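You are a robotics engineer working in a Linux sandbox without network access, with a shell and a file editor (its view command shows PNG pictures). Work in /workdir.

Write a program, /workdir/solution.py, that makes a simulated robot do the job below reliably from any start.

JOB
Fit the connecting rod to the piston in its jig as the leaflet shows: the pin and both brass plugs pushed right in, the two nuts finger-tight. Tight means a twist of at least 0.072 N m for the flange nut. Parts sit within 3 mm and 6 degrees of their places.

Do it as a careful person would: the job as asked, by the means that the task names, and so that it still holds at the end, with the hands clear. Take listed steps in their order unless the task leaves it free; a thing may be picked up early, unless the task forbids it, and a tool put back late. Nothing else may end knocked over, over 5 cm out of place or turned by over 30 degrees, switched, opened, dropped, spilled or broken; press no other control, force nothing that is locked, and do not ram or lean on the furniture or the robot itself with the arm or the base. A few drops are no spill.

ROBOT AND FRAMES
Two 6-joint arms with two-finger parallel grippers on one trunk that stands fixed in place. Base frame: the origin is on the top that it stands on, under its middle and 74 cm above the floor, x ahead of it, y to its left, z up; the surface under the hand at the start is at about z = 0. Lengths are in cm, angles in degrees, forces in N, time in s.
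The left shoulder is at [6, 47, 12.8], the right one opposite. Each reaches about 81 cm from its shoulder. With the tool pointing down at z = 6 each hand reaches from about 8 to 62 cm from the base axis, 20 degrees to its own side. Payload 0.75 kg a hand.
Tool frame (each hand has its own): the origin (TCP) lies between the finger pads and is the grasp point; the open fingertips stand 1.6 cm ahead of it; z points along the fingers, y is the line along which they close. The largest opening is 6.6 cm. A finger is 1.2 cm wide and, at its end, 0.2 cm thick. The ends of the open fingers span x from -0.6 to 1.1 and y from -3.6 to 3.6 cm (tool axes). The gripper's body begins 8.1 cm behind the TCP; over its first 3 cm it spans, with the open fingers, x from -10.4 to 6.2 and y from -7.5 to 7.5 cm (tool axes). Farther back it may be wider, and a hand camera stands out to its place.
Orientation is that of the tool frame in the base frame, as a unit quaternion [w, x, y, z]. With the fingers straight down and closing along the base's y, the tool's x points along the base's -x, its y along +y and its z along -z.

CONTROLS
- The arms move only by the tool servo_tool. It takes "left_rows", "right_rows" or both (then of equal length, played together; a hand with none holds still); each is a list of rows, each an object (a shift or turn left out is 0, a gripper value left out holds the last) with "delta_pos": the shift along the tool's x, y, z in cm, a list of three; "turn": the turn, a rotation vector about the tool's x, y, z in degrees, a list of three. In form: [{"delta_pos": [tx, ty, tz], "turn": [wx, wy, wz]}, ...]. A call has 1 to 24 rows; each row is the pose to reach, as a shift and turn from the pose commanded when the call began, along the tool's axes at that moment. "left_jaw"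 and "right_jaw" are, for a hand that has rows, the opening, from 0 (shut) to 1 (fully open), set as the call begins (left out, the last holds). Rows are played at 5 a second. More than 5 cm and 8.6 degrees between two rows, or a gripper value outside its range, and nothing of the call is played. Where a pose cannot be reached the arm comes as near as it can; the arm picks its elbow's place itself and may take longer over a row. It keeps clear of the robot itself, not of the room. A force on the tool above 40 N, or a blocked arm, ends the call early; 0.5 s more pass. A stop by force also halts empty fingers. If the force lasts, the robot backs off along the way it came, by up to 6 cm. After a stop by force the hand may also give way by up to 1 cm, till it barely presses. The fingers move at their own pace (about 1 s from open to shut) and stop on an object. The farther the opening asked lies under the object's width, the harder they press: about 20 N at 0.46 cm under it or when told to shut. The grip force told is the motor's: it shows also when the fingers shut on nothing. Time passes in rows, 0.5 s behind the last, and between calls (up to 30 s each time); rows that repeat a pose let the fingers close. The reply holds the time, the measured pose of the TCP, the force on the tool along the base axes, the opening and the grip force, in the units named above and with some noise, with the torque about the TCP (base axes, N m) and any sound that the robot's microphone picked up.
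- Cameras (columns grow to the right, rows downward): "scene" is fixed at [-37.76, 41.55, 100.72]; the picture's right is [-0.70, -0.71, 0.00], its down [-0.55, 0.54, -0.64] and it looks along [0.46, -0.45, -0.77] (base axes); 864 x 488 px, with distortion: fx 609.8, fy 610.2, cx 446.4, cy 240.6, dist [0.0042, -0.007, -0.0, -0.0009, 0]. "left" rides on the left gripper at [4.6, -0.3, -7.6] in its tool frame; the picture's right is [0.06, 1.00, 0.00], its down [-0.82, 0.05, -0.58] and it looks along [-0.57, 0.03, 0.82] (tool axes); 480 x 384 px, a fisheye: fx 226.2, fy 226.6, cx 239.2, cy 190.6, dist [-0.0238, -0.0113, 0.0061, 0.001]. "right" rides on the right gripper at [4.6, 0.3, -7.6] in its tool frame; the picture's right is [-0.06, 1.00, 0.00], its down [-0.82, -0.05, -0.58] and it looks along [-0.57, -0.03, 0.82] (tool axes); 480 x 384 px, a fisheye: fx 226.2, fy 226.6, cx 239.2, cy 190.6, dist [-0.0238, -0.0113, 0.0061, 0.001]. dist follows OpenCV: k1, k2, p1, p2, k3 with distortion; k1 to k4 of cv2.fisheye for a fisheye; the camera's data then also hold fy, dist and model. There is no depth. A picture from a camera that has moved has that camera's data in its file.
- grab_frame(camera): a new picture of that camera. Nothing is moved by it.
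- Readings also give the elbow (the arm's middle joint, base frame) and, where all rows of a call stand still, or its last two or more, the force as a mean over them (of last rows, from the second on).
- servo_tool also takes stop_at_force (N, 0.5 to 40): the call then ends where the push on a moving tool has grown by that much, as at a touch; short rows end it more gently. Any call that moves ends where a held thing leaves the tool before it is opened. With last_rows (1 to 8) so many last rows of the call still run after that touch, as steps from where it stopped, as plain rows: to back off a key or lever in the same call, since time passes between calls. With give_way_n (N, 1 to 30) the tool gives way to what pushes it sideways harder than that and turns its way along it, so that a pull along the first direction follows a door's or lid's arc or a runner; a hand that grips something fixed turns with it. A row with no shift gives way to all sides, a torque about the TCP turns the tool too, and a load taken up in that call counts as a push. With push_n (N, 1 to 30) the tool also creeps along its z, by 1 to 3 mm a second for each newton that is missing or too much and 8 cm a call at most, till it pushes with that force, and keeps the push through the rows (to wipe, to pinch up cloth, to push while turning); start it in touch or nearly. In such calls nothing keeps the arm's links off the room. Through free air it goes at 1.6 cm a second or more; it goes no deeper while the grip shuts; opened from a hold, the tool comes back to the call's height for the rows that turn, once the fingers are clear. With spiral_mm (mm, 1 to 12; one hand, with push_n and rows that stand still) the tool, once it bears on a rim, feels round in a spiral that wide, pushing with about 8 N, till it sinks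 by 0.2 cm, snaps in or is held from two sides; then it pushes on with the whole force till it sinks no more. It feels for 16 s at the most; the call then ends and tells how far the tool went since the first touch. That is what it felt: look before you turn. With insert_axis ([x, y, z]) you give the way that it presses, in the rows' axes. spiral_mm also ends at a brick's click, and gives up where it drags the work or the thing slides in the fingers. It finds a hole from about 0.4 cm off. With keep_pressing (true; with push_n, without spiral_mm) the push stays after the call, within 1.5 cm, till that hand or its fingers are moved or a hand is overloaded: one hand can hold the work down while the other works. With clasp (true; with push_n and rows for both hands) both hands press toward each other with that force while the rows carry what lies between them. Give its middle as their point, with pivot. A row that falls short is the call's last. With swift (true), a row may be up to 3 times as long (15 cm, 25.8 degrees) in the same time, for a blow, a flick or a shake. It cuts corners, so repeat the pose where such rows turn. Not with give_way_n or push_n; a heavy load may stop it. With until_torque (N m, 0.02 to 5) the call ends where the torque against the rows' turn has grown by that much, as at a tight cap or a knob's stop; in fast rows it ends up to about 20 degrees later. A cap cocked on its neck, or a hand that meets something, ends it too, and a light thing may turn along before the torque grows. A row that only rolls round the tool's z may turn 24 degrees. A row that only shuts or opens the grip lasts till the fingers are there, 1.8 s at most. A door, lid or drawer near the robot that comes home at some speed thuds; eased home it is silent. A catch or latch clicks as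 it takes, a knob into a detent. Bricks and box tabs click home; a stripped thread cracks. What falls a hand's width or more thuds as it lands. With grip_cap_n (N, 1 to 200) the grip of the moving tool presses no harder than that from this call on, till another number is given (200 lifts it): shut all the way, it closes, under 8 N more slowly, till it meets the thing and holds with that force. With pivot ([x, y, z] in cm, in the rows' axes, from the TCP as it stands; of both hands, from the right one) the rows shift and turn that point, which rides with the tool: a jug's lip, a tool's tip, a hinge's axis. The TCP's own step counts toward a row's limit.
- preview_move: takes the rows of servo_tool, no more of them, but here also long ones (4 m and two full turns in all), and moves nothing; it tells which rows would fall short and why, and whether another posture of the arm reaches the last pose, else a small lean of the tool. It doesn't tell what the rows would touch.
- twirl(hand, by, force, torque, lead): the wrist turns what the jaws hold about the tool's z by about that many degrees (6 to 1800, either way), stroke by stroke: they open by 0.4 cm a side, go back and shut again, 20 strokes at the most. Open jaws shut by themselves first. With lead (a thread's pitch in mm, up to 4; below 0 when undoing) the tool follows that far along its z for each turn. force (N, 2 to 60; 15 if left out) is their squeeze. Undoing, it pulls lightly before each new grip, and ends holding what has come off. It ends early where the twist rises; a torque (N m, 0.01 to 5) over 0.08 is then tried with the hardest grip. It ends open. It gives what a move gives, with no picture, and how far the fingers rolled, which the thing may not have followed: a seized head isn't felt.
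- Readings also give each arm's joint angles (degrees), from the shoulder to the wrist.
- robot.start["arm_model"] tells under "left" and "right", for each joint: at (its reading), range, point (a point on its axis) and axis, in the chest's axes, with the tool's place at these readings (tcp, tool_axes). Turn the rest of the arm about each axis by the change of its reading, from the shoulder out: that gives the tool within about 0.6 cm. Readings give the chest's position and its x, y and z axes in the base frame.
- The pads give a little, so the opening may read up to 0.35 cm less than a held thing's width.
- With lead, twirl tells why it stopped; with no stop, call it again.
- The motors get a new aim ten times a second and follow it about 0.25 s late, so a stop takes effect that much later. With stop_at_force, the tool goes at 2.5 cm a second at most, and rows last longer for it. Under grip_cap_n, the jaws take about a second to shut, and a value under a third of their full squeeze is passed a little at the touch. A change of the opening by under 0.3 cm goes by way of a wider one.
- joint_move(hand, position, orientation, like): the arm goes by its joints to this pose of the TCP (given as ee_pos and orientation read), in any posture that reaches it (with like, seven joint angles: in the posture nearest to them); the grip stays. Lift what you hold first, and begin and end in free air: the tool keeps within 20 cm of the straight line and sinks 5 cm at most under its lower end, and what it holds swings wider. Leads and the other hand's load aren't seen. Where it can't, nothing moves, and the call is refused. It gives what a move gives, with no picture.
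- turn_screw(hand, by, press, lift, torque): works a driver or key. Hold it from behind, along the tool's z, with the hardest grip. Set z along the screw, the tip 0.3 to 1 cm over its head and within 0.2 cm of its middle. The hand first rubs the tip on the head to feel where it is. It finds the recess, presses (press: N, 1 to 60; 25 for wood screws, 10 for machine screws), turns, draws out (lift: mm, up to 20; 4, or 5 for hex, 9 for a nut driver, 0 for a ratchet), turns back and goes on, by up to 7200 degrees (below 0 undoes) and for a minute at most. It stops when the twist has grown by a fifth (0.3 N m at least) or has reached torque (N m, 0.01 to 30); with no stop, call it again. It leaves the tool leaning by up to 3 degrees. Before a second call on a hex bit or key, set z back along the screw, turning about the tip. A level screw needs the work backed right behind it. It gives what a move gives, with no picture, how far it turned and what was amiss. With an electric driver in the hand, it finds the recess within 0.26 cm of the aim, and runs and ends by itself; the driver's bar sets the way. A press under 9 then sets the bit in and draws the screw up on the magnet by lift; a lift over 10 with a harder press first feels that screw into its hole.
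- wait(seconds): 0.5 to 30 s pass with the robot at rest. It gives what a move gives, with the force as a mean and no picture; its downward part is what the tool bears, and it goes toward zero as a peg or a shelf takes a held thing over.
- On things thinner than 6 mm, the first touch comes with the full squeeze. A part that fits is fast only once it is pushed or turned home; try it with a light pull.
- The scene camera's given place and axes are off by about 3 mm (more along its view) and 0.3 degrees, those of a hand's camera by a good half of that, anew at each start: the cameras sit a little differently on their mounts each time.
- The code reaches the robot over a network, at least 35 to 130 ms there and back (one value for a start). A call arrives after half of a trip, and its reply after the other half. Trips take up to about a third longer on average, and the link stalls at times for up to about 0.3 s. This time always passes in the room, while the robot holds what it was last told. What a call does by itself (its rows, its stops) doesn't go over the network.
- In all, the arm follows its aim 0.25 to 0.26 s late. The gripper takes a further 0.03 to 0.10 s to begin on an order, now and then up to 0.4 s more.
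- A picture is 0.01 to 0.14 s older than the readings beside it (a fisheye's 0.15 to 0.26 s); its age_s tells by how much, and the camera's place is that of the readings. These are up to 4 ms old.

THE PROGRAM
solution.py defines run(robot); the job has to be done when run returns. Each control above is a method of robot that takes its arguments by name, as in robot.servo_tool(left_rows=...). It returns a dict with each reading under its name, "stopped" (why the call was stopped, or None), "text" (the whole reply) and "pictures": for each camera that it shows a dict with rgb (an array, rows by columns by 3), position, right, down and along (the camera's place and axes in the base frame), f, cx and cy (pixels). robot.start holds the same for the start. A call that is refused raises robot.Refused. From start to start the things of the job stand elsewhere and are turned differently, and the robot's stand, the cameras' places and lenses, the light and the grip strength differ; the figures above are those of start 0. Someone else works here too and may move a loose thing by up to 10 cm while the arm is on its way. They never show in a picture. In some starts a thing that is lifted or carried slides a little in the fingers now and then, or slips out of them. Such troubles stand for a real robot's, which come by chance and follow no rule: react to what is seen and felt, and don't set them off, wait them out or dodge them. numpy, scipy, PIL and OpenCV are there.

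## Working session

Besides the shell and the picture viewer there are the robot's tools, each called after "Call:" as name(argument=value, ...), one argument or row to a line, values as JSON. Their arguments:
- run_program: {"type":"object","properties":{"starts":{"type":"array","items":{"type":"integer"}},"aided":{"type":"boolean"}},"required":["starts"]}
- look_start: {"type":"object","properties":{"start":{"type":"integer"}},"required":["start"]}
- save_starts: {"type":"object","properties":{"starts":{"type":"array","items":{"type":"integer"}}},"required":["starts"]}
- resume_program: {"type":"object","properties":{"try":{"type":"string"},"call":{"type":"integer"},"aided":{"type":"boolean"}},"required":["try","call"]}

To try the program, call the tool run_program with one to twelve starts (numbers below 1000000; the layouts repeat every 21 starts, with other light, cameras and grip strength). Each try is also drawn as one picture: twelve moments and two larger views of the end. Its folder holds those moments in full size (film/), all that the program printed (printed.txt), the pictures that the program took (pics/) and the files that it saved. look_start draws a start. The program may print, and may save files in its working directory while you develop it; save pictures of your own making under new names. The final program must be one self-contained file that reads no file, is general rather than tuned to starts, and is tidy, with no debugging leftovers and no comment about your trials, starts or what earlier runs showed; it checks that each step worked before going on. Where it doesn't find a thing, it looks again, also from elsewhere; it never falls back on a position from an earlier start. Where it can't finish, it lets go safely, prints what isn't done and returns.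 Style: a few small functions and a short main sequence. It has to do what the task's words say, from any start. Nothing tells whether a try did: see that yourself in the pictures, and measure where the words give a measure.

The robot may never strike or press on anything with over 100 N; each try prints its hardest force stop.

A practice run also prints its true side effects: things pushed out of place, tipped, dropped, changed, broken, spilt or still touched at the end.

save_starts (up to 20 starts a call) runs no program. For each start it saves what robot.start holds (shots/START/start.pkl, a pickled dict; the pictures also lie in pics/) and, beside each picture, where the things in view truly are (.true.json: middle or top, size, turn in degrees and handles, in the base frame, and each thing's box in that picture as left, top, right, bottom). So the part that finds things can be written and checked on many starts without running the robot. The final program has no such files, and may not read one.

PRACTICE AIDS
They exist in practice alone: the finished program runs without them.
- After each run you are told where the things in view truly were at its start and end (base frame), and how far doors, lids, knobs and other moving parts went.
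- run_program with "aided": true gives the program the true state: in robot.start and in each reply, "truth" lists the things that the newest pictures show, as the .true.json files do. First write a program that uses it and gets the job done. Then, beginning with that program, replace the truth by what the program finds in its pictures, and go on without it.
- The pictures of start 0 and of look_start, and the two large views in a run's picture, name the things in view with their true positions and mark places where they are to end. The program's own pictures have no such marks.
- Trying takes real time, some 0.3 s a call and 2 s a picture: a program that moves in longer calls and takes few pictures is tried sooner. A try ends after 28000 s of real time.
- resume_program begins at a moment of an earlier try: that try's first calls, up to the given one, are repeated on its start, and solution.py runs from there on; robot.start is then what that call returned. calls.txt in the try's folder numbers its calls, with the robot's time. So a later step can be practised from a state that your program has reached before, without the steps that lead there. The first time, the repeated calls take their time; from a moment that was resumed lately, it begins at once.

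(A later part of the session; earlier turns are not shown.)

```bash
cd /workdir && cat src/d_arm.py src/e_calibration.py src/g_parts.py
```

```text
# ---------------------------------------------------------------- arms

LOWEST, HIGHEST = np.array([-170, -100, 24, -165, 10, -170]), np.array([170, 67, 176, 165, 123, 170])
UPPER_ARM, FOREARM, HAND, OPEN = np.hypot(6, 30), 30.0, 19.97, 6.6
RUN_UP = np.array([0.9, 1.5, 1.1, 0.8, 0.8, 0.8])
MOUNTS = {"left": pose([4.6, -0.3, -7.6, -28.05, -26.51, 83.67]), "right": pose([4.6, 0.3, -7.6, -26.87, -28.5, 90.25])}


def forward(q):
    """The tool's pose seen from the shoulder."""
    return (Rz(q[0]) @ Ry(q[1]) @ at(6, 0, 30) @ Ry(q[2] - 90) @ at(FOREARM)
            @ Rx(q[3]) @ Ry(q[4]) @ Rx(q[5]) @ at(HAND) @ Ry(90))


def inverse(T):
    """The joint angles for a tool pose seen from the shoulder; the arm is stretched if it is too far."""
    x, y, z = T[:3, 3] - HAND * T[:3, 2]
    d = np.clip(norm([x, y, z]), 2, UPPER_ARM + FOREARM - 1e-6)
    waist, rise = heading((x, y)), heading((np.hypot(x, y), z))
    upper = rise + np.degrees(np.arccos((UPPER_ARM ** 2 + d * d - FOREARM ** 2) / (2 * UPPER_ARM * d)))
    fore = rise - np.degrees(np.arccos((FOREARM ** 2 + d * d - UPPER_ARM ** 2) / (2 * FOREARM * d)))
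    shoulder = heading((6, 30)) - upper
    M = Ry(fore) @ Rz(-waist) @ T @ Ry(-90)
    return np.array([waist, shoulder, 90 - fore - shoulder, heading((-M[2, 0], M[1, 0])),
                     np.degrees(np.arccos(np.clip(M[0, 0], -1, 1))), heading((M[0, 2], M[0, 1]))])


class Arm:
    """One arm, moved in true poses: its readings are corrected by what it has seen of the jig."""

    def __init__(self, robot, name):
        self.robot, self.name, self.side = robot, name, 1 if name == "left" else -1
        self.shoulder, self.mount = at(6, 47 * self.side, 12.79), MOUNTS[name]
        self.error, self.shunned, self.trail = np.zeros(12), [], []
        self.reply = robot.start
        self.sent = self.reading

    @property
    def reading(self):
        w, x, y, z = self.reply[self.name + "_orientation"]
        return pose([*self.reply[self.name + "_ee_pos"], *Rotation.from_quat([x, y, z, w]).as_rotvec(degrees=True)])

    @property
    def joints(self):
        return inverse(inv(self.shoulder) @ self.reading)

    @property
    def gap(self):
        return self.reply[self.name + "_gripper_width"]

    @property
    def tool(self):
        return self.tool_at(self.joints)

    def tool_at(self, q):
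        return self.shoulder @ pose(self.error[6:]) @ forward(q + self.error[:6])

    def joints_for(self, T):
        return inverse(inv(self.shoulder @ pose(self.error[6:])) @ T) - self.error[:6]

    def strain(self, T):
        """How near a pose is to the arm's limits, or to a pose that has failed; infinite where it is out of reach."""
        q, wrist = self.joints_for(T), (T[:3, 3] - HAND * T[:3, 2] - self.shoulder[:3, 3])[:2]
        slack = np.minimum(q - LOWEST, HIGHEST - q)
        if slack.min() < 0 or norm(wrist) < 13:
            return np.inf
        failures = sum(norm((T - S)[:3] * [8, 8, 8, 1]) < 2.5 for S in self.shunned)
        across_trunk = 0.4 * max(-self.side * T[1, 3] - 10, 0) + 3 * max(-wrist[0], 0) * (abs(wrist[1]) > 42)
        return (np.maximum([15, 15, 20, 15, 12, 15] - slack, 0) ** 2).sum() / 50 + across_trunk + 20 * failures

    @property
    def aim(self):
        """The true pose that the last command stands for."""
        return self.tool_at(inverse(inv(self.shoulder) @ self.sent))

    def play(self, steps, gap=None, **options):
        """Play shifts and turns from the last command as rows. Tells whether a twist that was waited for has come."""
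        if gap is not None:
            options[self.name + "_jaw"] = float(np.clip(gap / OPEN, 0, 1))
        options[self.name + "_rows"] = [{"delta_pos": list(d[:3]), "turn": list(d[3:])} for d in steps]
        self.reply = self.robot.servo_tool(**options)
        done = not self.reply["stopped"] and "out of reach" not in self.reply["text"]
        self.sent = self.sent @ pose(steps[-1]) if done else self.reading
        if not done and "until_torque" not in options:
            raise Trouble(f"the {self.name} arm was stopped: {self.reply['stopped'] or 'out of reach'}")
        return not done

    def follow(self, path, gap=None, **options):
        commands = [self.sent] + [self.shoulder @ forward(self.joints_for(T)) for T in path]
        rows = [T for a, b in zip(commands, commands[1:]) for T in line(a, b, 4.8)]
        return any(self.play([six(inv(self.sent) @ T) for T in rows[first:first + 24]], gap, **options)
                   for first in range(0, len(rows), 24))

    def roll(self, angle, **options):
        angles = [*np.linspace(0, angle, int(abs(angle) / 22) + 2)[1:], angle]
        return self.play([[0, 0, 0, 0, 0, float(a)] for a in angles], **options)

    def move(self, T, step=3.0, hold=1, **options):
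        return self.follow(line(self.aim, T, step) + [T] * hold, **options)

    def swing(self, start, end):
        """Poses from start to end along which every joint turns evenly."""
        a, b = self.joints_for(start), self.joints_for(end)
        coarse = [self.tool_at(q) for q in np.linspace(a, b, 9)]
        steps = np.array([six(inv(A) @ B) for A, B in zip(coarse, coarse[1:])])
        count = int(8 * max(norm(steps[:, :3], axis=1).max() / 4, norm(steps[:, 3:], axis=1).max() / 8)) + 1
        return [self.tool_at(q) for q in np.linspace(a, b, count + 1)[1:]]

    def settle(self, T, point, way, tolerance=0.07, tries=5):
        """Come precisely to T, judged at a point of the tool, ready to go on along a way.

        Friction leaves each joint short of its aim, but alike after a like run-up: the miss is learned and made up for.
        """
        aim, centre = T, at(*point)
        trend = self.joints_for(at(*way) @ T) - self.joints_for(T)
        run_up = np.clip(1.2 * trend, -5, 5) + np.sign(trend) * RUN_UP
        for attempt in range(tries):
            q = self.joints_for(aim)
            path = [self.tool_at(q - run_up * part) for part in (1, 1, 0.7, 0.4, 0.2, 0.08, 0, 0, 0)]
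            self.follow(line(self.aim, path[0]) + path[1:])
            miss = six(inv(self.tool @ centre) @ T @ centre)
            shift = T[:3, :3] @ miss[:3]
            note("settle", shift, miss[3:])
            if norm(np.cross(shift, way)) < tolerance and abs(shift @ way) < 0.25 and norm(miss[3:]) < 0.8:
                return
            aim = aim @ centre @ pose(miss * (0.7 if attempt else 1)) @ inv(centre)

    def advance(self, T, point, way, force=9):
        """Go straight on in small steps till a point of the tool is as far along the way as at T, or meets a force.

        Gives the distance that is still missing.
        """
        start, origin = self.aim, apply(self.tool, point)
        distance, asked, done, push = (apply(T, point) - origin) @ way, 0, 0, 0
        while distance - done > 0.06 and push < force and asked - done < 1.6:
            asked += np.clip(distance - done, 0.1, 0.55 if push < 5 else 0.25)
            self.move(at(*(asked * way)) @ start, 0.3)
            done, push = (apply(self.tool, point) - origin) @ way, -way @ self.reply[self.name + "_force"]
            note("advance", asked, apply(T, point) - apply(self.tool, point), self.reply[self.name + "_force"])
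        return distance - done

    def grip(self, gap, **options):
        self.follow([self.aim] * 3, gap, **options)

    def look(self):
        return Picture(self.robot.grab_frame(camera=self.name)["pictures"][self.name], self)


# ---------------------------------------------------------------- calibration on the jig

ARM_SPREAD = np.array([1, 1, 1, 3, 2.5, 3, 0.2, 0.2, 0.2, 0.3, 0.3, 0.3])


class Calibration:
    """The jig's place and the arms' errors, solved together from all sightings of the jig."""

    def __init__(self, arms, jig):
        self.arms, self.rough, self.jig = arms, jig, jig
        self.sightings = []

    def residuals(self, x):
        self.jig = self.rough @ at(x[0], x[1]) @ Rz(x[2])
        self.arms[0].error, self.arms[1].error = x[3:15], x[15:]
        misses = [weight @ six(inv(arm.tool_at(q) @ seen) @ self.jig) for arm, q, seen, weight in self.sightings]
        return np.concatenate([x[3:] / np.tile(ARM_SPREAD, 2), *[m / (1 + m @ m / 25) ** 0.25 for m in misses]])

    def add(self, picture, T, score, information):
        note("sighting", score, six(T))
        turn = Rz(180 * (T[:3, 0] @ self.rough[:3, 0] < 0))
        doubt = 2 * inv(information + 1e-3 * np.eye(6)) + np.diag([0.02] * 3 + [0.05] * 3) ** 2
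        weight = np.linalg.cholesky(inv(doubt)).T @ np.kron(np.eye(2), turn[:3, :3])
        if score > 0.45:
            self.sightings.append((picture.arm, picture.joints, inv(picture.tool) @ T @ turn, weight))

    def solve(self):
        if min(sum(arm is sighting[0] for sighting in self.sightings) for arm in self.arms) < 2:
            raise Trouble("the jig was not seen well enough")
        self.residuals(least_squares(self.residuals, np.zeros(27), max_nfev=15, ftol=1e-3).x)

    def refine(self, pictures):
        """Solve, fit the jig in all pictures anew from there, and solve again. Gives the jig's pose."""
        self.solve()
        self.sightings = []
        for picture in pictures:
            self.add(picture, *fit([picture], JIG, self.jig, [2, 2, 2, 4, 4, 4], (6, 4, 3, 2, 2)))
        self.solve()
        return self.jig


def sight(pictures, shape, guesses, count, spread=(2, 2, 2, 4, 4, 4)):
    """The best fit of a large thing that stands within some centimetres of one of the guesses."""
    starts = search(pictures, shape, guesses, lattice(-4, 4, -4, 4, 0, 0, 0.12))[:count]
    return max([fit(pictures, shape, T, spread, (8, 6, 4, 3, 2, 2)) for T in starts], key=itemgetter(1))


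def view(target, azimuth, elevation, distance, off_centre=25):
    """The tool pose from which the camera sees a target in the clear part of its picture."""
    camera = at(*target) @ Rz(azimuth) @ Ry(elevation) @ at(-distance)
    return camera @ Ry(90 + off_centre) @ at(-4.6, 0, 7.6)


# ---------------------------------------------------------------- the parts

STEEL, DARK = ((0.18, 0.13, 0.03), (0.06, 0.06, 0.24)), ((0.2, 0.11, -0.3), (0.06, 0.06, 0.4))
BRASS, COPPER = ((0.3, -0.42, -0.05), (0.13, 0.24, 0.7)), ((0.53, -0.16, -0.2), (0.14, 0.13, 0.7))
ORANGE, BEIGE = ((0.78, -0.58, -0.2), (0.15, 0.2, 0.7)), ((0.19, 0.05, 0.1), (0.05, 0.045, 0.4))
GREY = ((0.16, 0.12, -0.1), (0.05, 0.05, 0.35))
HALVES, ROLLS, AROUND = [Rz(0), Rz(180)], [Rx(a) for a in range(0, 360, 20)], range(0, 360, 30)


class Grip:
    """A way to hold a part: the fingertips reach beyond a point and close along the part's y, turned by across."""

    def __init__(self, point, across, lean, width, reach=0.0, cost=0.0, roll=0):
        self.pose = at(*point) @ Rx(roll) @ Rz(across) @ Ry(180 - lean) @ at(-0.315, 0, reach - 1.6)
        self.width, self.cost = width, cost


@dataclass(eq=False)
class Part:
    name: str
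    shape: Shape
    colour: tuple
    size: tuple     # of the patch that it makes from above
    lays: list      # its poses on the bench: those it can be used from, then those that need one turn more each
    turns: list     # the turns that leave it as it is
    grips: list     # for fitting it
    spare: list     # for laying it elsewhere


ROD = Part("connecting rod", Shape(rod_solids()), DARK, (12, 2), [[at(z=0.95) @ Ry(90) @ at(z=4)]], HALVES,
           [Grip((0, 0, -2.3), 90, 0, 1.9), Grip((0, 0, -3.1), 90, 0, 1.9, cost=1),
            Grip((0, 0, -5.8), 0, 45, 1.3, 0.9, cost=8)], [])
PIN = Part("pin", spindle((0.44, -2), (0.71, -2), (0.815, -1.89), (0.815, 1.89), (0.71, 2), (0.44, 2), (0.44, -2), ends=False),
           STEEL, (4, 1.6), [[at(z=0.8)]], [half @ roll for half in HALVES for roll in ROLLS],
           [Grip((-1, 0, -0.32), 0, 40, 1.55), Grip((-1.05, 0, -0.38), 0, 31, 1.55, cost=1)],
           [Grip((0, 0, 0), 0, lean, 1.55, 0.4) for lean in (0, 25)])
PLUG = Part("plug", spindle((0.64, -1), (0.8, -0.83), (0.8, -0.22), (0.42, -0.22), (0.42, 1)),
            BRASS, (1.6, 1.4), [[at(z=0.68) @ Ry(20), at(z=0.8)], [at(z=1) @ Ry(-90)]], ROLLS,
            [Grip((-0.8, 0, -0.6), 0, 40, 1.5), Grip((-0.88, 0, -0.55), 0, 31, 1.5, cost=1)],
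            [Grip((-0.57, 0, 0), 0, lean + 20, 1.5, 0.35) for lean in AROUND]
            + [Grip((-0.5, 0, 0), 0, lean, 1.5, 0.05, cost=3) for lean in range(-150, -29, 10)])
SHELL = Part("rod shell", Shape(moved(Ry(90), [arc(1.4, 1.55, -0.95, 0.95, -90, 90)]), 0.15), COPPER, (2.6, 1.9),
             [[at(z=1.55), at(z=1.55) @ Rx(60) @ at(y=-0.4)], [Rx(180), at(z=0.95) @ Ry(90) @ at(z=0.8)]], HALVES,
             [Grip((0, side * 0.85, -1.25), 90, lean, 1.85, cost=abs(lean) / 8) for side in (1, -1) for lean in (0, 15, -15)],
             [Grip((0, 0, -1.4), 90, lean, 1.85, 0.4) for lean in AROUND]
             + [Grip((0, 0, 0), 0, lean, 3, 0.85, 4, roll) for lean in range(-40, 41, 10) for roll in (0, 15, -15)])
MANDREL = Part("mandrel", spindle((1.7, -1.4), (1.7, -1.15), (1.4, -1.15), (1.4, 1.15), (1.7, 1.15), (1.7, 1.4)),
               ORANGE, (3.1, 2.8), [[at(z=1.7)], [at(z=1.4) @ Ry(90)]], PIN.turns,
               [Grip((0, 0, -0.6), 90, 0, 2.75)], [Grip((0, 0, 0), 0, lean, 3.35, 0.7) for lean in (45, -45)])
CAP = Part("rod cap", Shape(cap_solids(), 0.2), DARK, (6.6, 1.9), [[at()]], HALVES,
           [Grip((0, 0, 1), 90, lean, 1.85, cost=abs(lean) / 8) for lean in (0, 20, -20)],
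           [Grip((0, 0, 1), 90, lean, 1.85) for lean in (40, -40)])
NUT = Part("nut", Shape([lathe([(0.84, 0), (0.84, 0.13)]), lathe([(0.75, 0.13), (0.75, 1)], 6),
                         lathe([(0.43, -0.01), (0.43, 1.01)], 12)], 0.15), BRASS, (1.6, 1.4),
           [[at(), at(z=0.25) @ Ry(15)], [at(z=0.72) @ Ry(95) @ at(z=-0.5) @ Rz(30)], [at(z=1) @ Rx(180)]],
           [Rz(a) for a in range(0, 360, 60)], [Grip((-0.2, 0, 0.3), 0, 0, 1.3)],
           [Grip((0, 0, 0.25 + abs(lean) / 150), 0, lean, 1.3, cost=abs(lean) / 20) for lean in (20, -20, 35, -35, 50, -50)]
           + [Grip((0, 0, 0.1), across, lean, 1.6, 0.3, cost=3) for across in (0, 90) for lean in range(45, 316, 15)])


def colour_share(pictures, part, T):
    """How well the part's silhouette at T is filled with its colour, and set off by it from its surroundings."""
    shares = []
    for picture in pictures:
        inside, alike = picture.silhouette(part.shape, T), likeness(picture.tones(), part.colour)
        rim = cv2.dilate(inside, np.ones((9, 9))) - cv2.dilate(inside, np.ones((3, 3)))
        within, beside = (alike[(mask > 0) & np.isfinite(alike)] for mask in (inside, rim))
        shares.append(within.sum() / (len(within) + 2 * beside.sum() + 1))
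    return np.mean(shares)


def match(pictures, part, poses, shifts, spread, count=1, others=(), axes=at()):
    """The best fit of a part from some poses and shifts: its merit and its pose."""
    fits = [fit(pictures, part.shape, T, spread, (4, 3, 2, 2), others, axes)
            for T in search(pictures, part.shape, poses, shifts, others)[:count]]
    return max([(score * np.sqrt(colour_share(pictures, part, T)), T) for T, score, _ in fits], key=RANK)


def tilts(part, T, angle):
    """A part's pose, and that pose tilted in eight directions."""
    middle = at(*apply(T, part.shape.points.mean(0)))
    return [T] + [middle @ Rz(way) @ Ry(angle) @ Rz(-way) @ inv(middle) @ T for way in range(0, 360, 45)]


def recognise(pictures, part, place):
    """How a part would have to lie near a place to look as it does in the pictures: the merit and the pose."""
    shifts, level = lattice(-1.1, 1.1, -1.1, 1.1, -0.1, 1.5, 0.1), [0.3, 0.3, 0.3, 0.5, 0.5, 10]
    flat = max([match(pictures, part, [at(*place[:2]) @ Rz(yaw) @ lay for yaw in range(0, 360, 20)], shifts, level, 2)
                for lay in sum(part.lays, [])], key=RANK)
    merit, T = match(pictures, part, tilts(part, flat[1], 20), lattice(*[-0.4, 0.4] * 3, 0.1), [0.3] * 3 + [10] * 3, 3)
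    return max(flat, (0.9 * merit, T), key=RANK)
```

```bash
cd /workdir && cat src/f_bench.py src/h_station.py
```

```text
# ---------------------------------------------------------------- the bench from above

CELL, LIFT = 0.25, 4.5
GRID = np.stack(np.meshgrid(np.arange(-24, 56, CELL), np.arange(-64, 64, CELL), indexing="ij"), -1)
LEVELS = (0, 0.4, 0.8, 1.2, 1.7, 2.3, 3, 4, 5.5, 7, 9, 11, 13, 15, 18, 21, 24, 27)
BODY = [((6, 47, 0), (6, 47, 18), 10), ((6, -47, 0), (6, -47, 18), 10),
        ((0, 0, 0), (0, 0, 5.1), 5), ((-0.6, 0, 0), (-12, 0, 60), 3.2)]


def around(place, radius):
    return norm(GRID - place[:2], axis=-1) < radius


def cells(points):
    index = np.clip(np.round((points[..., :2] - GRID[0, 0]) / CELL).astype(int), 0, np.array(GRID.shape[:2]) - 1)
    return index[..., 0], index[..., 1]


def disc(radius):
    return cv2.getStructuringElement(cv2.MORPH_ELLIPSE, (2 * round(radius / CELL) + 1,) * 2)


def tops(solids):
    """The height of solids over each cell."""
    heights = np.zeros(GRID.shape[:2], np.float32)
    for solid in solids:
        for face in solid[np.cross(solid[:, 1] - solid[:, 0], solid[:, 2] - solid[:, 0])[:, 2] > 1e-6]:
            i, j = cells(face)
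            patch = heights[i.min():i.max() + 1, j.min():j.max() + 1]
            cover = cv2.fillConvexPoly(np.zeros_like(patch), np.c_[j - j.min(), i - i.min()], face[:, 2].max())
            np.maximum(patch, cover, out=patch)
    return heights


def carve(pictures, ignored=None):
    """For each cell the lowest height through which a picture sees bare bench, or the ignored shape at its pose."""
    heights = np.full(GRID.shape[:2], 28, np.float32)
    for picture in pictures:
        red, blue, _ = cv2.split(picture.tones())
        bare = np.uint8((red + blue < 0.13) & (abs(red - blue) < 0.17))
        if ignored:
            bare |= cv2.dilate(picture.silhouette(*ignored), np.ones((7, 7)))
        bare = cv2.erode(bare, np.ones((3, 3)))
        eye = picture.camera[:3, 3]
        distance = norm(GRID - eye[:2], axis=-1)
        for z in LEVELS:
            todo = np.nonzero((heights > z) & (distance < 1.8 * (eye[2] - z)))
            u, v = picture.pixels(np.insert(GRID[todo], 2, z, 1)).round().astype(int).T
            heights[todo] = np.where(np.pad(bare, 1)[np.clip(v + 1, 0, 385), np.clip(u + 1, 0, 481)], z, heights[todo])
    return heights


def plan_view(pictures, grid):
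    """The tones just above the bench, as the median over the pictures that look down on them."""
    points = np.insert(grid, 2, 0.9, -1)
    stack = np.array([picture.sample(picture.tones(), points) for picture in pictures])
    for tones, picture in zip(stack, pictures):
        eye = picture.camera[:3, 3]
        tones[norm(grid - eye[:2], axis=-1) > 1.1 * eye[2]] = np.nan
    stack.sort(0)
    return np.nan_to_num(np.take_along_axis(stack, np.isfinite(stack).sum(0, keepdims=True) // 2 % len(stack), 0)[0])


def likeness(tones, colour):
    mean, spread = np.float32(colour)
    return np.exp(-0.5 * (((tones - mean) / spread) ** 2).sum(-1))


def patches(tones, grid, size, colour, count):
    """The oblongs of a size that best have a colour and stand out from their surroundings: their scores and poses."""
    step = grid[1, 0, 0] - grid[0, 0, 0]
    radius = int((norm(size) / 2 + 1) / step)
    window = np.moveaxis(np.mgrid[-radius:radius + 1, -radius:radius + 1, 0:1][..., 0], 0, -1) * step

    def mean(image, mask):
        return cv2.filter2D(image, -1, np.float32(mask / mask.sum()))

    scores, yaws, alike = [], range(0, 180, 15), likeness(tones, colour)
    for yaw in yaws:
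        along, across, _ = np.moveaxis(apply(Rz(-yaw), window), -1, 0)
        beyond, beside = abs(along) - size[0] / 2, abs(across) - size[1] / 2
        core, ends, sides = (beyond < -0.1) & (beside < -0.1), abs(beyond - 0.5) < 0.3, abs(beside - 0.5) < 0.3
        strips = [ends & (beside < 0) & (k * along > 0) for k in (1, -1)]
        strips += [sides & (beyond < 0) & (k * across > 0) for k in (1, -1)]
        inner = mean(tones, core)
        contrast = 1 - 1 / (1 + np.array([(mean(tones, s) - inner) ** 2 @ np.float32([100, 100, 8]) for s in strips]))
        scores.append(mean(alike, core) * np.sqrt(contrast[:2].mean(0)) * contrast[2:].min(0))
    best, which, found = np.max(scores, 0), np.argmax(scores, 0), []
    for _ in range(count):
        i = np.unravel_index(best.argmax(), best.shape)
        found.append((best[i], at(*grid[i][:2]) @ Rz(yaws[which[i]])))
        best[norm(grid - grid[i], axis=-1) < 0.8 * size[1]] = 0
    return found


def lattice(x0, x1, y0, y1, z0, z1, step=1.5):
    counts = [int(np.ceil((b - a) / step)) + 1 for a, b in ((x0, x1), (y0, y1), (z0, z1))]
    return np.array(list(product(*map(np.linspace, (x0, y0, z0), (x1, y1, z1), counts))))


HAND_BODY = np.vstack([lattice(-3.5, 2.5, -7.5, 7.5, -10.2, -7.3, 3), lattice(2.5, 6.2, -2, 2, -11.5, -7.8, 2.5),
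                       lattice(-12.5, -7, -3.3, 3.3, -14, -9.7, 3), lattice(-3, 3, -3, 3, -23, -12, 6)])


@lru_cache(maxsize=None)
def finger_points(gap):
    """Points on the edges of the fingers: those of their tips, and the rest."""
    points = Shape(finger_solids(gap), 0.4).points
    return points[points[:, 2] > -1.5], points[points[:, 2] < -1.5][::3]


def hand_points(gap):
    return np.vstack([HAND_BODY, *[points[::2] for points in finger_points(round(gap))]])


class Room:
    """The heights of what stands on the bench, and what it costs to put a hand somewhere among it."""

    def __init__(self, heights, exact, floor=0):
        self.heights, self.exact, self.floor = heights, cv2.dilate(exact, disc(0.25)), floor
        self.near, self.close, self.wide = (cv2.dilate(heights, disc(radius)) for radius in (0.25, 0.75, 1.5))

    def depth(self, points):
        """How deep points reach into things or into the robot itself, with a margin."""
        index, level = cells(points), points[..., 2] - 1.25
        depth = np.maximum(self.close[index] - level, np.clip(self.wide[index] - level, 0, 0.3))
        for a, b, radius in BODY:
            axis = np.subtract(b, a)
            along = np.clip((points - a) @ axis / (axis @ axis), 0, 1)
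            depth = np.maximum(depth, radius - norm(points - a - along[..., None] * axis, axis=-1))
        return depth

    def cost(self, arm, T, points=HAND_BODY):
        """Below 10 is fair for a hand at T."""
        strain = arm.strain(T)
        return strain if strain == np.inf else strain + 10 * np.sqrt(self.depth(apply(T, points)).max())

    def grip_cost(self, arm, T, gap):
        """The cost of reaching down to T with open fingers."""
        tips, rest = (apply(T, points) for points in finger_points(round(gap, 1)))
        cost = np.inf if tips[:, 2].min() < self.floor + 0.05 else self.cost(arm, T)
        if cost < np.inf:
            cost += (arm.strain(at(z=LIFT) @ T) + self.cost(arm, T @ at(z=-LIFT))) / 2 + 8 * abs(T[2, 1])
            cost += sum(12 * np.clip(heights[cells(points)] - points[:, 2], 0, 1.5).mean() ** 0.5
                        for points, heights in ((tips, self.heights), (tips, self.near), (rest, self.near)))
            cost += sum(20 * np.clip(self.exact[cells(points)] - points[:, 2], 0, 1.5).max() for points in (tips, rest))
        return cost

    def route(self, arm, end, points):
        """Poses that take some points of the hand and its load clear of everything to a pose."""
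        def leg(start, path):
            places = np.array([apply(T, points) for T in [start, *path]])
            depths = self.depth(np.concatenate([places[1:], (places[1:] + places[:-1]) / 2])).max(1)
            return len(path) + 10 * np.sqrt(depths).sum(), depths.max(), path

        def ways_out(T):
            inward, sideways = unit(arm.shoulder[:2, 3] - T[:2, 3]), unit(T[:2, 1])
            vias = [at(*(inward * back), up) @ T for up, back in product((0, 4, 9, 16, 24), (0, 8, -8))]
            vias += [at(*(sideways * step)) @ T for step in (7, -7)]
            return sorted([leg(T, line(T, via)) for via in vias if arm.strain(via) < 9 or via is vias[0]], key=RANK)

        cost, worst, best = leg(arm.aim, arm.swing(arm.aim, end))
        if worst > 0:
            for (a, d, out), (b, e, back) in product(ways_out(arm.aim), ways_out(end)):
                if a + b + 4 < cost:
                    c, f, across = leg(out[-1], arm.swing(out[-1], back[-1]))
                    if a + b + c < cost:
                        cost, worst, best = a + b + c, max(d, e, f), out + across + back[-2::-1] + [end]
        note("route", len(best), cost - len(best), worst)
        if worst > 1 + max(self.depth(apply(T, points)).max() for T in (arm.aim, end)):
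            raise Trouble(f"the {arm.name} arm finds no free way")
        return best

    def views(self, arm, target, distances, count):
        """Hand poses that look at a target from different sides: their costs and poses."""
        options, points = [], hand_points(OPEN)
        for azimuth, elevation, distance in product(range(0, 360, 20), (55, 70), distances):
            T = view(target, azimuth, elevation, distance)
            ray = np.linspace(target, (T @ arm.mount)[:3, 3], 20)[5:]
            cost = self.cost(arm, T, points) + 10 * (self.heights[cells(ray)] > ray[:, 2]).any()
            options.append([cost + (elevation - 55) / 15 + (distance - distances[0]) / 3, azimuth, T])
        chosen = []
        for _ in range(count):
            cost, azimuth, T = min(options, key=RANK)
            chosen.append((cost, T))
            for option in options:
                option[0] += 16 * max(np.cos(np.radians(option[1] - azimuth)), 0) ** 2
        return sorted(chosen, key=lambda option: arm.joints_for(option[1])[5])


# ---------------------------------------------------------------- the work station

FEET = (((0, 0), 6, 4), ((6, 47), 12, 1.5), ((6, -47), 12, 1.5), ((-7, 47), 9, 8), ((-7, -47), 9, 8))
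JIG_VIEWS = ((90, 45, 34), (125, 55, 30), (60, 60, 29), (90, 68, 27), (105, 50, 29), (75, 50, 29))


class Station:
    """Both arms and what they have seen."""

    def __init__(self, robot):
        self.arms, self.refused = [Arm(robot, "left"), Arm(robot, "right")], robot.Refused
        self.room, self.busy, self.surveys = Room(tops([]), tops([])), None, 0
        self.pictures, self.known, self.leads, self.load, self.fitted = [], {}, [], None, 0

    def go(self, arm, T, gap=None, hold=0):
        """Take an arm to T, the other one being out of its way."""
        if self.busy not in (None, arm):
            self.park(self.busy)
        self.busy = arm
        points = [hand_points(arm.gap), self.load.points if self.load else hand_points(gap or 0)]
        try:
            path = [arm.aim, *self.room.route(arm, T, np.vstack(points))]
            arm.follow(path[1:] + [T] * hold, gap)
        except Trouble:
            arm.shunned.append(T)
            raise
        arm.trail.append(path)

    def park(self, arm):
        """Take an arm aside; where no way leads there, it first goes back the way that it came."""
        try:
            self.go(arm, at(26, 47 * arm.side, 33) @ DOWN)
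        except Trouble:
            if not arm.trail:
                raise
            arm.follow(arm.trail.pop()[::-1])
            self.park(arm)
        self.busy, arm.trail = None, []

    def look(self, arm, T):
        self.go(arm, T, OPEN, hold=2)
        return arm.look()

    def survey(self):
        """Look over the whole bench, each time from somewhat other places."""
        turn = (0, 25, -25)[self.surveys % 3]
        self.surveys += 1
        self.pictures = [self.look(arm, at(x, y * arm.side, 31) @ Rz(turn) @ DOWN @ Ry(lean)) for arm in self.arms
                         for x, y, lean in ((24, 40, 0), (27, 22, 0), (17, 15, 0), (6, 23, 12))]

    def map(self):
        """Turn the survey into a view from above and the heights of all things."""
        heights = carve(self.pictures)
        rim = cv2.convexHull(cv2.findNonZero(np.uint8(heights == 0)))
        self.bench = cv2.erode(cv2.fillConvexPoly(np.zeros_like(heights), rim, 1), disc(1), borderValue=0) > 0
        heights *= self.bench
        for foot, radius, height in FEET:
            heights[around(foot, radius)] = np.minimum(heights, height)[around(foot, radius)]
            self.bench &= ~around(foot, radius - 1) | (heights == 0)
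        self.bench &= heights < 28
        self.plan = plan_view(self.pictures, GRID) * self.bench[..., None]
        self.carved = heights
        self.set_known()

    def set_known(self, **solids):
        """Put the exact heights of known things in the place of the carved ones."""
        self.known.update(solids)
        self.exact = tops(sum(self.known.values(), []))
        near = cv2.dilate(self.exact, disc(1.5)) > 0
        self.heights = np.where(self.exact > 0, self.exact, np.minimum(self.carved, np.where(near, 3.5, 28)))
        self.room = Room(np.maximum(self.heights, 2), self.exact)

    def room_about(self, pictures, part, T):
        """What close pictures show to stand round a part."""
        seen = carve(pictures, (part.shape, T))
        self.carved = np.minimum(self.carved, np.maximum(seen, 2))
        self.set_known()
        near = around(T[:3, 3], 8) & (self.exact == 0)
        return Room(np.where(near, np.minimum(seen, np.maximum(self.heights, 3.5)), self.heights),
                    tops(self.others(part)), apply(T, part.shape.points)[:, 2].min())

    def others(self, part):
        """The known solids that may hide a part."""
        return [solid for name, solids in self.known.items() if name != part.name for solid in solids]

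    def forget(self, part, T):
        """Strike a part that has been taken off the map."""
        self.plan[cv2.dilate(tops(moved(at(z=1) @ T, part.shape.solids)), disc(1)) > 0] = 0
        self.leads = [lead for lead in self.leads if norm(lead[1][:2] - T[:2, 3]) > 2]

    def calibrate(self):
        """Find the jig, and by it the errors of both arms."""
        for arm in self.arms:
            arm.mount = find_mount([picture for picture in self.pictures if picture.arm is arm])
        self.map()
        guesses = [T @ Rz(yaw) for _, T in patches(self.plan, GRID, (13.2, 13.2), BEIGE, 3) for yaw in range(0, 180, 15)]
        self.calibration = None
        for arm, overview in zip(self.arms, self.pictures[2::4]):
            rough = sight([overview], JIG, guesses, 4)[0]
            rough = at(*rough[:2, 3]) @ Rz(heading(rough[:, 0]) % 180)
            self.calibration = self.calibration or Calibration(self.arms, rough)
            poses = [view([*rough[:2, 3], 9], -azimuth * arm.side, *rest) for azimuth, *rest in JIG_VIEWS]
            for T in [T for T in poses if self.room.cost(arm, T, hand_points(OPEN)) < 10][:4]:
                self.pictures.append(self.look(arm, T))
                self.calibration.add(self.pictures[-1], *sight(self.pictures[-1:], JIG, [rough], 1))
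        self.jig = self.calibration.refine(self.pictures)
        self.known["jig"] = moved(self.jig, JIG.solids)
        self.map()

    def find_holder(self):
        """Gives the pose that the rod has in its holder."""
        fits = []
        for _, T in patches(self.plan, GRID, (9.6, 9), GREY, 3):
            pictures = sorted(self.pictures, key=lambda picture: norm(picture.pixels(T[:3, 3]) - picture.centre))[:3]
            fits.append(sight(pictures, HOLDER, [T @ at(z=13) @ Rz(yaw) for yaw in range(0, 180, 15)], 3, [1, 1, 0.1, 0.3, 0.3, 5]))
        note("holder", [(score, six(T)) for T, score, _ in fits])
        T = max(fits, key=itemgetter(1))[0]
        self.set_known(holder=moved(T, HOLDER.solids), **{ROD.name: moved(T, ROD.shape.solids)})
        return T

    def inspect(self, target, distances, count=3):
        """Pictures of a target from several sides, by the arm that gets there best."""
        views = {arm: self.room.views(arm, target, distances, count) for arm in self.arms}
        arm = min(self.arms, key=lambda arm: sum(min(cost, 30) for cost, _ in views[arm]) - 3 * (arm is self.busy))
        note("views", arm.name, np.array([cost for cost, _ in views[arm]]))
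        pictures = []
        for cost, T in views[arm]:
            with suppress(Trouble):
                pictures += [self.look(arm, T)] if cost < 25 else []
        return pictures
```

```bash
cd /workdir && cat src/a_geometry.py src/b_shapes.py src/c_pictures.py
```

```text
"""Fit a connecting rod to a piston in its jig. Lengths are in cm, angles in degrees."""
from contextlib import suppress
from dataclasses import dataclass
from functools import lru_cache
from itertools import product
from operator import itemgetter

import cv2
import numpy as np
from numpy.linalg import inv, norm
from scipy.optimize import least_squares
from scipy.spatial.transform import Rotation

cv2.setNumThreads(1)
RANK = itemgetter(0)


def note(*words):
    pass


class Trouble(Exception):
    """A step did not go as planned."""


class Lost(Exception):
    """The job cannot be finished."""


# ---------------------------------------------------------------- poses

def axis_turn(axis, angle):
    c, s = np.cos(np.radians(angle)), np.sin(np.radians(angle))
    j, k = (axis + 1) % 3, (axis + 2) % 3
    T = np.eye(4)
    T[j, j], T[k, k], T[k, j], T[j, k] = c, c, s, -s
    return T


def Rx(angle):
    return axis_turn(0, angle)


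def Ry(angle):
    return axis_turn(1, angle)


def Rz(angle):
    return axis_turn(2, angle)


def at(x=0.0, y=0.0, z=0.0):
    return np.array([[1.0, 0, 0, x], [0, 1, 0, y], [0, 0, 1, z], [0, 0, 0, 1]])


def pose(six):
    """The pose given by a shift and a rotation vector."""
    T = at(*six[:3])
    T[:3, :3] = cv2.Rodrigues(np.radians(np.asarray(six[3:], float)))[0]
    return T


def six(T):
    return np.r_[T[:3, 3], np.degrees(Rotation.from_matrix(T[:3, :3]).as_rotvec())]


def apply(T, points):
    return np.asarray(points, float) @ T[:3, :3].T + T[:3, 3]


def unit(v):
    return v / (norm(v, axis=-1, keepdims=True) + 1e-12)


def heading(v):
    return np.degrees(np.arctan2(v[1], v[0]))


def line(start, end, step=3.0):
    """Poses along the straight way from start to end."""
    d = six(inv(start) @ end)
    count = int(max(norm(d[:3]) / step, norm(d[3:]) / 8.4)) + 1
    return [start @ pose(d * (i + 1) / count) for i in range(count)]


DOWN = Ry(180)


# ---------------------------------------------------------------- shapes of the things

BORE, SPLIT, CAP_HEIGHT, STUD_Y, PITCH = 7.2, 17.2, 2.25, 2.55, 0.125


def loft(loops, ends=True):
    """Triangles through closed loops, counter-clockwise about the way they advance."""
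    loops = np.asarray(loops, float)
    k, m, _ = loops.shape
    corners = np.vstack([loops.reshape(-1, 3), loops[0].mean(0), loops[-1].mean(0)])
    faces = []
    for a in range(m):
        b = (a + 1) % m
        for i in range(0, (k - 1) * m, m):
            faces += [(i + a, i + b, i + m + b), (i + a, i + m + b, i + m + a)]
        if ends:
            faces += [(k * m, b, a), (k * m + 1, k * m - m + a, k * m - m + b)]
    return corners[np.array(faces)]


def circle(radius, z=0.0, sides=24):
    a = np.arange(sides) * 2 * np.pi / sides
    return np.c_[radius * np.cos(a), radius * np.sin(a), np.full(sides, z)]


def lathe(profile, sides=24, ends=True):
    return loft([circle(r, z, sides) for r, z in profile], ends)


def tube(inner, outer, z0, z1):
    return lathe([(inner, z0), (outer, z0), (outer, z1), (inner, z1), (inner, z0)], ends=False)


def prism(outline, z0, z1):
    return loft([np.c_[outline, np.full(len(outline), z)] for z in (z0, z1)])


def taper(*levels):
    """A solid through rectangles, each given as (x0, x1, y0, y1, z)."""
    return loft([[(a, c, z), (b, c, z), (b, d, z), (a, d, z)] for a, b, c, d, z in levels])


def box(x0, x1, y0, y1, z0, z1):
    return taper((x0, x1, y0, y1, z0), (x0, x1, y0, y1, z1))


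def plate(half_x, half_y, height, corner=0.6):
    a = np.radians([q * 90 + k * 22.5 for q in range(4) for k in range(5)])
    centres = np.repeat([(1, 1), (-1, 1), (-1, -1), (1, -1)], 5, 0) * [half_x - corner, half_y - corner]
    return prism(centres + corner * np.c_[np.cos(a), np.sin(a)], 0, height)


def arc(inner, outer, z0, z1, start, end):
    section = [(inner, 0, z0), (inner, 0, z1), (outer, 0, z1), (outer, 0, z0)]
    return loft([apply(Rz(a), section) for a in np.linspace(start, end, 13)])


def saddle(half, ys, lows, highs):
    return loft([[(-half, y, a), (-half, y, b), (half, y, b), (half, y, a)] for y, a, b in zip(ys, lows, highs)])


def moved(T, solids):
    return [apply(T, solid) for solid in solids]


def paired(*solids):
    return [*solids, *moved(Rz(180), solids)]


def posts(foot, top):
    """Two posts with the pockets that take the ears of the rod."""
    return paired(box(-0.7, 0.7, 3.16, 4.3, foot, top - 2), box(-1.49, 1.49, 3.07, 4.31, top - 2, top - 1.2),
                  box(-1.49, 1.49, 3.55, 4.31, top - 1.2, top), box(1.25, 1.49, 3.07, 3.55, top - 1.2, top),
                  box(-1.49, -1.25, 3.07, 3.55, top - 1.2, top))


class Shape:
    """Solids, with sample points on the edges that a picture may show."""

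    def __init__(self, solids, step=0.25):
        self.solids, self.faces = solids, np.vstack(solids)
        rows = []
        for solid in solids:
            normals = unit(np.cross(solid[:, 1] - solid[:, 0], solid[:, 2] - solid[:, 0]))
            unpaired = {}
            for face, normal in zip(solid.round(5), normals):
                for a, b in zip(face, np.roll(face, -1, 0)):
                    other = unpaired.pop((*b, *a), None)
                    if other is None:
                        unpaired[(*a, *b)] = normal
                    elif normal @ other < 0.9995:
                        n = int(norm(b - a) / step) + 1
                        rows += [(a + (b - a) * (i + 0.5) / n, (b - a) / n, normal, other) for i in range(n)]
        self.points, self.along, self.left, self.right = np.moveaxis(np.array(rows), 1, 0)
        self.sharp = (self.left * self.right).sum(1) < 0.75


def spindle(*profile, ends=True):
    """The shape of a part that is turned about x."""
    return Shape(moved(Ry(90), [lathe(profile, ends=ends)]), 0.2)


def piston_solids():
    """What stands out of the jig: x runs along the pin, the origin is on the bench."""
    y = np.linspace(-1.4, 1.4, 5)
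    boss = prism([*zip(np.sqrt(2.9 ** 2 - y * y), y), (1.04, 1.4), (1.04, -1.4)], 5.8, 8.7)
    mouth = apply(at(z=BORE) @ Ry(90), lathe([(0.83, 2), (0.83, 2.87)]))
    return paired(boss, mouth, arc(2.55, 2.9, 5.8, 9.4, 28.9, 151.1))


def jig_solids():
    bolts = [apply(at(5.5, side), lathe([(0.69, 1), (0.69, 1.69)], 12)) for side in (5.5, -5.5)]
    return [plate(6.6, 6.6, 1), lathe([(3.39, 1), (3.39, 5.8)], 32), *posts(1, 16.3), *paired(*bolts), *piston_solids()]


def rod_solids():
    """The origin is the centre of the big end, the studs point along z."""
    a = np.linspace(np.pi, 0, 13)
    big_end = saddle(0.95, [-3.5, *1.55 * np.cos(a), 3.5], np.full(15, -2.1), [0, *-1.55 * np.sin(a), 0])
    shank = taper(*[(-0.45, 0.45, -w, w, z) for w, z in ((0.57, -9), (0.73, -3.7), (1.35, -2.1))])
    return [big_end, shank, apply(at(z=-10) @ Ry(90), tube(0.81, 1.23, -0.83, 0.83)),
            *paired(apply(at(y=2.55), lathe([(0.35, 0), (0.35, 3.3)], 16)))]


def cap_solids():
    a = np.linspace(np.pi, 0, 13)
    y = np.r_[-1.82, 1.45 * np.cos(a), 1.82]
    return [saddle(0.85, y, np.r_[0, 1.45 * np.sin(a), 0], 2.27 - 0.09 * y * y),
            *paired(box(-0.92, 0.92, 1.82, 3.5, 0, 2.25), apply(at(y=2.55), lathe([(0.46, -0.01), (0.46, 2.26)], 12)))]


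def finger_solids(gap):
    return paired(apply(at(y=gap / 2), taper((-1.5, 1.5, 0, 3.4, -7.3), (-2.9, 2.7, 0.5, 3.1, -5.3),
                                             (-2.17, 1.92, 0.4, 2.63, -4), (-0.17, 0.8, 0, 0.22, 1.6))))


JIG, PISTON = Shape(jig_solids(), 0.4), Shape(piston_solids(), 0.15)
HOLDER = Shape(moved(at(z=-13), [plate(4.5, 4.8, 1.12), *posts(1.12, 12.1)]), 0.35)


# ---------------------------------------------------------------- pictures

SWEEP = 32


class Picture:
    """A hand camera's picture. Its place follows the arm's calibration as that improves."""

    def __init__(self, data, arm):
        self.rgb, self.arm, self.joints, self.gap = data["rgb"], arm, arm.joints, arm.gap
        self.focal, self.centre = np.array([data["f"], data["fy"]]), np.array([data["cx"], data["cy"]])
        self.lens = [*data["dist"][::-1], 1]

    @property
    def tool(self):
        return self.arm.tool_at(self.joints)

    @property
    def camera(self):
        return self.tool @ self.arm.mount

    def project(self, X):
        """The pixels of points given in the camera's frame."""
        r = np.hypot(X[..., :1], X[..., 1:2]) + 1e-9
        angle = np.arctan2(r, X[..., 2:])
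        return self.centre + self.focal * X[..., :2] * angle * np.polyval(self.lens, angle ** 2) / r

    def pixels(self, points):
        return self.project(apply(inv(self.camera), points))

    def inside(self, pixels):
        return (abs(pixels - self.centre) < [232, 184]).all(-1) & (norm(pixels - self.centre, axis=-1) < 232)

    def outline(self, shape, T, others=()):
        """The visible edge points of a shape at T: their indices, pixels, normals and lengths."""
        to_camera = inv(self.camera)
        X, eye = apply(to_camera @ T, shape.points), (inv(T) @ self.camera)[:3, 3] - shape.points
        left, right, pixels = (shape.left * eye).sum(1) > 0, (shape.right * eye).sum(1) > 0, self.project(X)
        i = np.flatnonzero(((left != right) | (left & shape.sharp)) & self.inside(pixels))
        screens = [apply(to_camera @ T, shape.faces), *moved(inv(self.arm.mount), finger_solids(self.gap)),
                   *moved(to_camera, others)]
        i = i[~hidden(X[i], np.vstack(screens))]
        step = 100 * (self.project(X[i] + 0.01 * shape.along[i] @ (to_camera @ T)[:3, :3].T) - pixels[i])
        return i, pixels[i], unit(step)[:, ::-1] * [-1, 1], np.minimum(norm(step, axis=1), 4)

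    def silhouette(self, shape, T):
        mask = np.zeros(self.rgb.shape[:2], np.uint8)
        for corners in np.round(16 * self.pixels(apply(T, shape.faces))).astype(np.int32):
            cv2.fillConvexPoly(mask, corners, 1, shift=4)
        return mask

    @lru_cache(maxsize=4)
    def tones(self):
        """Redness, blueness and brightness against those of the green bench; NaN where the fingers are."""
        clear = cv2.circle(np.zeros(self.rgb.shape[:2], np.uint8), self.centre.astype(int), 226, 1, -1)
        for solid in moved(inv(self.arm.mount), finger_solids(self.gap)):
            rim = np.linspace(solid, np.roll(solid, 1, 1), 5).reshape(-1, 3)
            cv2.fillConvexPoly(clear, cv2.convexHull(self.project(rim).astype(np.int32)), 0)
        red, green, blue = cv2.split(np.log(cv2.GaussianBlur(self.rgb.astype(np.float32), (0, 0), 0.7) + 4))
        tones = np.dstack([red - green, blue - green, green])
        tones[cv2.erode(clear, np.ones((3, 3))) == 0] = np.nan
        bench = tones[(tones[..., 0] + tones[..., 1] < -0.2) & (green > 3.7)]
        return tones - np.median(bench, 0) if len(bench) else tones

    def sample(self, image, points):
        """The values of an image of this picture's size at rows of points."""
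        return cv2.remap(image, np.float32(self.pixels(points)), None, cv2.INTER_NEAREST, borderValue=[np.nan] * 3)

    @lru_cache(maxsize=4)
    def gradients(self):
        smooth = cv2.GaussianBlur(self.rgb.astype(np.float32), (0, 0), 0.6)
        return cv2.Sobel(smooth, -1, 1, 0, scale=1 / 8), cv2.Sobel(smooth, -1, 0, 1, scale=1 / 8)

    def edges_near(self, pixels, normals, reach):
        """The nearest strong edge along each normal, and the trust in it (0 to 1)."""
        offsets = np.arange(-reach - 0.5, reach + 0.6, 0.5)
        spots = (pixels[:, None] + offsets[:, None] * normals[:, None]).astype(np.float32)
        gx, gy = (cv2.remap(g, spots, None, cv2.INTER_CUBIC) for g in self.gradients())
        nx, ny = normals.T[:, :, None, None]
        g = np.maximum(norm(gx * nx + gy * ny, axis=2) - 0.7 * norm(gy * nx - gx * ny, axis=2), 0)
        peak = (g[:, 1:-1] > g[:, :-2]) & (g[:, 1:-1] >= g[:, 2:]) & (g[:, 1:-1] > 1.5)
        j = (peak * np.sqrt(g[:, 1:-1]) * np.exp(-(offsets[1:-1] / reach) ** 2)).argmax(1)
        rows = np.arange(len(j))
        a, b, c, found = g[rows, j], g[rows, j + 1], g[rows, j + 2], peak[rows, j]
        shift = offsets[j + 1] + found * 0.25 * (a - c) / np.minimum(a - 2 * b + c, -1e-6)
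        return pixels + shift[:, None] * normals, found * b / (b + 5)

    @lru_cache(maxsize=3)
    def edge_fields(self):
        """The strength of edges (0 to 1) across each of eight directions."""
        gx, gy = self.gradients()
        strengths = [np.maximum(norm(gx * c + gy * s, axis=2) - norm(gy * c - gx * s, axis=2), 0)
                     for c, s, _ in np.float32(circle(1, sides=16)[:8])]
        return np.array([np.pad(cv2.GaussianBlur(g / (g + 5), (0, 0), 1), SWEEP) for g in strengths])

    def votes(self, shape, T, shifts, others):
        """How much of a shape's outline meets edges after each of some shifts, and how long that outline is.

        For many shifts the outline is taken to keep its form.
        """
        i, pixels, normals, lengths = self.outline(shape, T, others)
        directions = np.round(np.arctan2(normals[:, 1], normals[:, 0]) * 8 / np.pi).astype(int) % 8
        fields, size = self.edge_fields(), 2 * SWEEP + 1
        if len(shifts) < 600:
            spots = np.clip(self.pixels(apply(T, shape.points[i]) + shifts[:, None]), 0, [479, 383])
            u, v = spots.round().astype(int).T + SWEEP
            return lengths @ fields[directions[:, None], v, u], lengths.sum()
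        votes = np.zeros((size, size), np.float32)
        for k, (u, v), length in zip(directions, pixels.round().astype(int), np.float32(lengths)):
            votes += length * fields[k][v:v + size, u:u + size]
        middle = apply(T, shape.points.mean(0))
        u, v = np.clip(self.pixels(middle + shifts) - self.pixels(middle), -SWEEP, SWEEP).round().astype(int).T
        return votes[v + SWEEP, u + SWEEP], lengths.sum()


def hidden(X, faces):
    """Which points lie behind a triangle, all in a camera's frame."""
    a, b, c = np.moveaxis(faces, 1, 0)
    normal = np.cross(b - a, c - a)
    depth = (normal * a).sum(1)
    a, b, c, normal, depth = (v[depth < -1e-9] for v in (a, b, c, normal, depth))
    X = X - 0.06 * unit(X)
    return ((X @ np.cross(a, b).T <= 0) & (X @ np.cross(b, c).T <= 0) & (X @ np.cross(c, a).T <= 0)
            & (X @ normal.T < depth)).any(1)


def search(pictures, shape, poses, shifts, others=()):
    """Each pose, shifted to where the shape's outline best meets the pictures' edges; the best come first."""
    results = []
    for T in poses:
        votes, lengths = zip(*[picture.votes(shape, T, shifts, others) for picture in pictures])
        scores = sum(votes) / (sum(lengths) + 30)
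        results.append((scores.max(), at(*shifts[scores.argmax()]) @ T))
    return [T for _, T in sorted(results, key=RANK, reverse=True)]


def robust_step(residuals, x, spread, scale):
    """Refine x against pixel residuals and a prior about zero; also gives the information on x."""
    r = residuals(x)
    J = np.array([residuals(x + d) - r for d in 1e-4 * np.eye(len(x))]).T / 1e-4
    prior, step = np.diag(1 / np.square(spread)), np.zeros(len(x))
    for _ in range(6):
        weighted = J.T / (1 + ((r + J @ step) / scale) ** 2)
        step = -np.linalg.solve(weighted @ J + prior, weighted @ r + prior @ x)
    return x + step, weighted @ J


def fit(pictures, shape, T, spread, reaches=(6, 4, 3, 2, 2), others=(), axes=None):
    """Lay a shape's outline on the pictures' edges, starting at T and free by spread along its own or given axes.

    Gives the pose, how well the outline is borne out (0 to 1) and the information on the pose.
    """
    frame = T.copy()
    frame[:3, :3] = (T if axes is None else axes)[:3, :3]
    rest = inv(frame) @ T
    x, score, information = np.zeros(6), 0, np.zeros((6, 6))
    for reach in reaches:
        matches, support, total = [], 0, 30
        for picture in pictures:
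            i, pixels, normals, lengths = picture.outline(shape, frame @ pose(x) @ rest, others)
            if len(i):
                found, trust = picture.edges_near(pixels, normals, reach)
                weights = normals * np.sqrt(lengths * trust / 2)[:, None]
                matches.append((picture, inv(picture.camera) @ frame, apply(rest, shape.points[i]), found, weights))
                support += lengths * trust @ np.exp(-((found - pixels) ** 2).sum(1) / 1.5)
                total += lengths.sum()
        if not matches:
            break
        score = support / total
        x, information = robust_step(lambda x: np.concatenate([
            ((picture.project(apply(seen @ pose(x), points)) - found) * weights).sum(1)
            for picture, seen, points, found, weights in matches]), x, spread, reach / 5)
    return frame @ pose(x) @ rest, score, information


def find_mount(pictures):
    """Where the camera really sits on the hand, from the outline of the open fingers."""
    first = pictures[0]
    corners = np.array([[-2.17, 0.55, -4], [-0.17, 0, 1.6], [0.8, 0, 1.6], [0.8, 0.22, 1.6], [1.92, 2.63, -4]])
    corners[:, 1] += np.mean([picture.gap for picture in pictures]) / 2
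    runs = [(0, np.linspace(0.02, 0.95, 24)), (1, np.linspace(0.15, 0.85, 10)), (3, np.linspace(0.03, 0.6, 16))]
    points = np.array([[corners[i] + (corners[i + 1] - corners[i]) * (t + dt) for i, ts in runs for t in ts]
                       for dt in (0, 0.001)])
    points = np.concatenate([points, points * [1, -1, 1]], 1)

    def pixels(x):
        return first.project(apply(inv(first.arm.mount @ pose(x)), points))

    x = np.zeros(6)
    for reach in (12, 8, 6, 4, 3, 2, 2):
        here, ahead = pixels(x)
        normals = unit(ahead - here)[:, ::-1] * [-1, 1]
        found, trust = map(np.array, zip(*[picture.edges_near(here, normals, reach) for picture in pictures]))
        weights = np.sqrt(trust / len(pictures))
        x, _ = robust_step(lambda x: (weights * ((pixels(x)[0] - found) * normals).sum(-1)).ravel(),
                           x, [0.15] * 3 + [0.2] * 3, reach / 4)
    return first.arm.mount @ pose(x)
```

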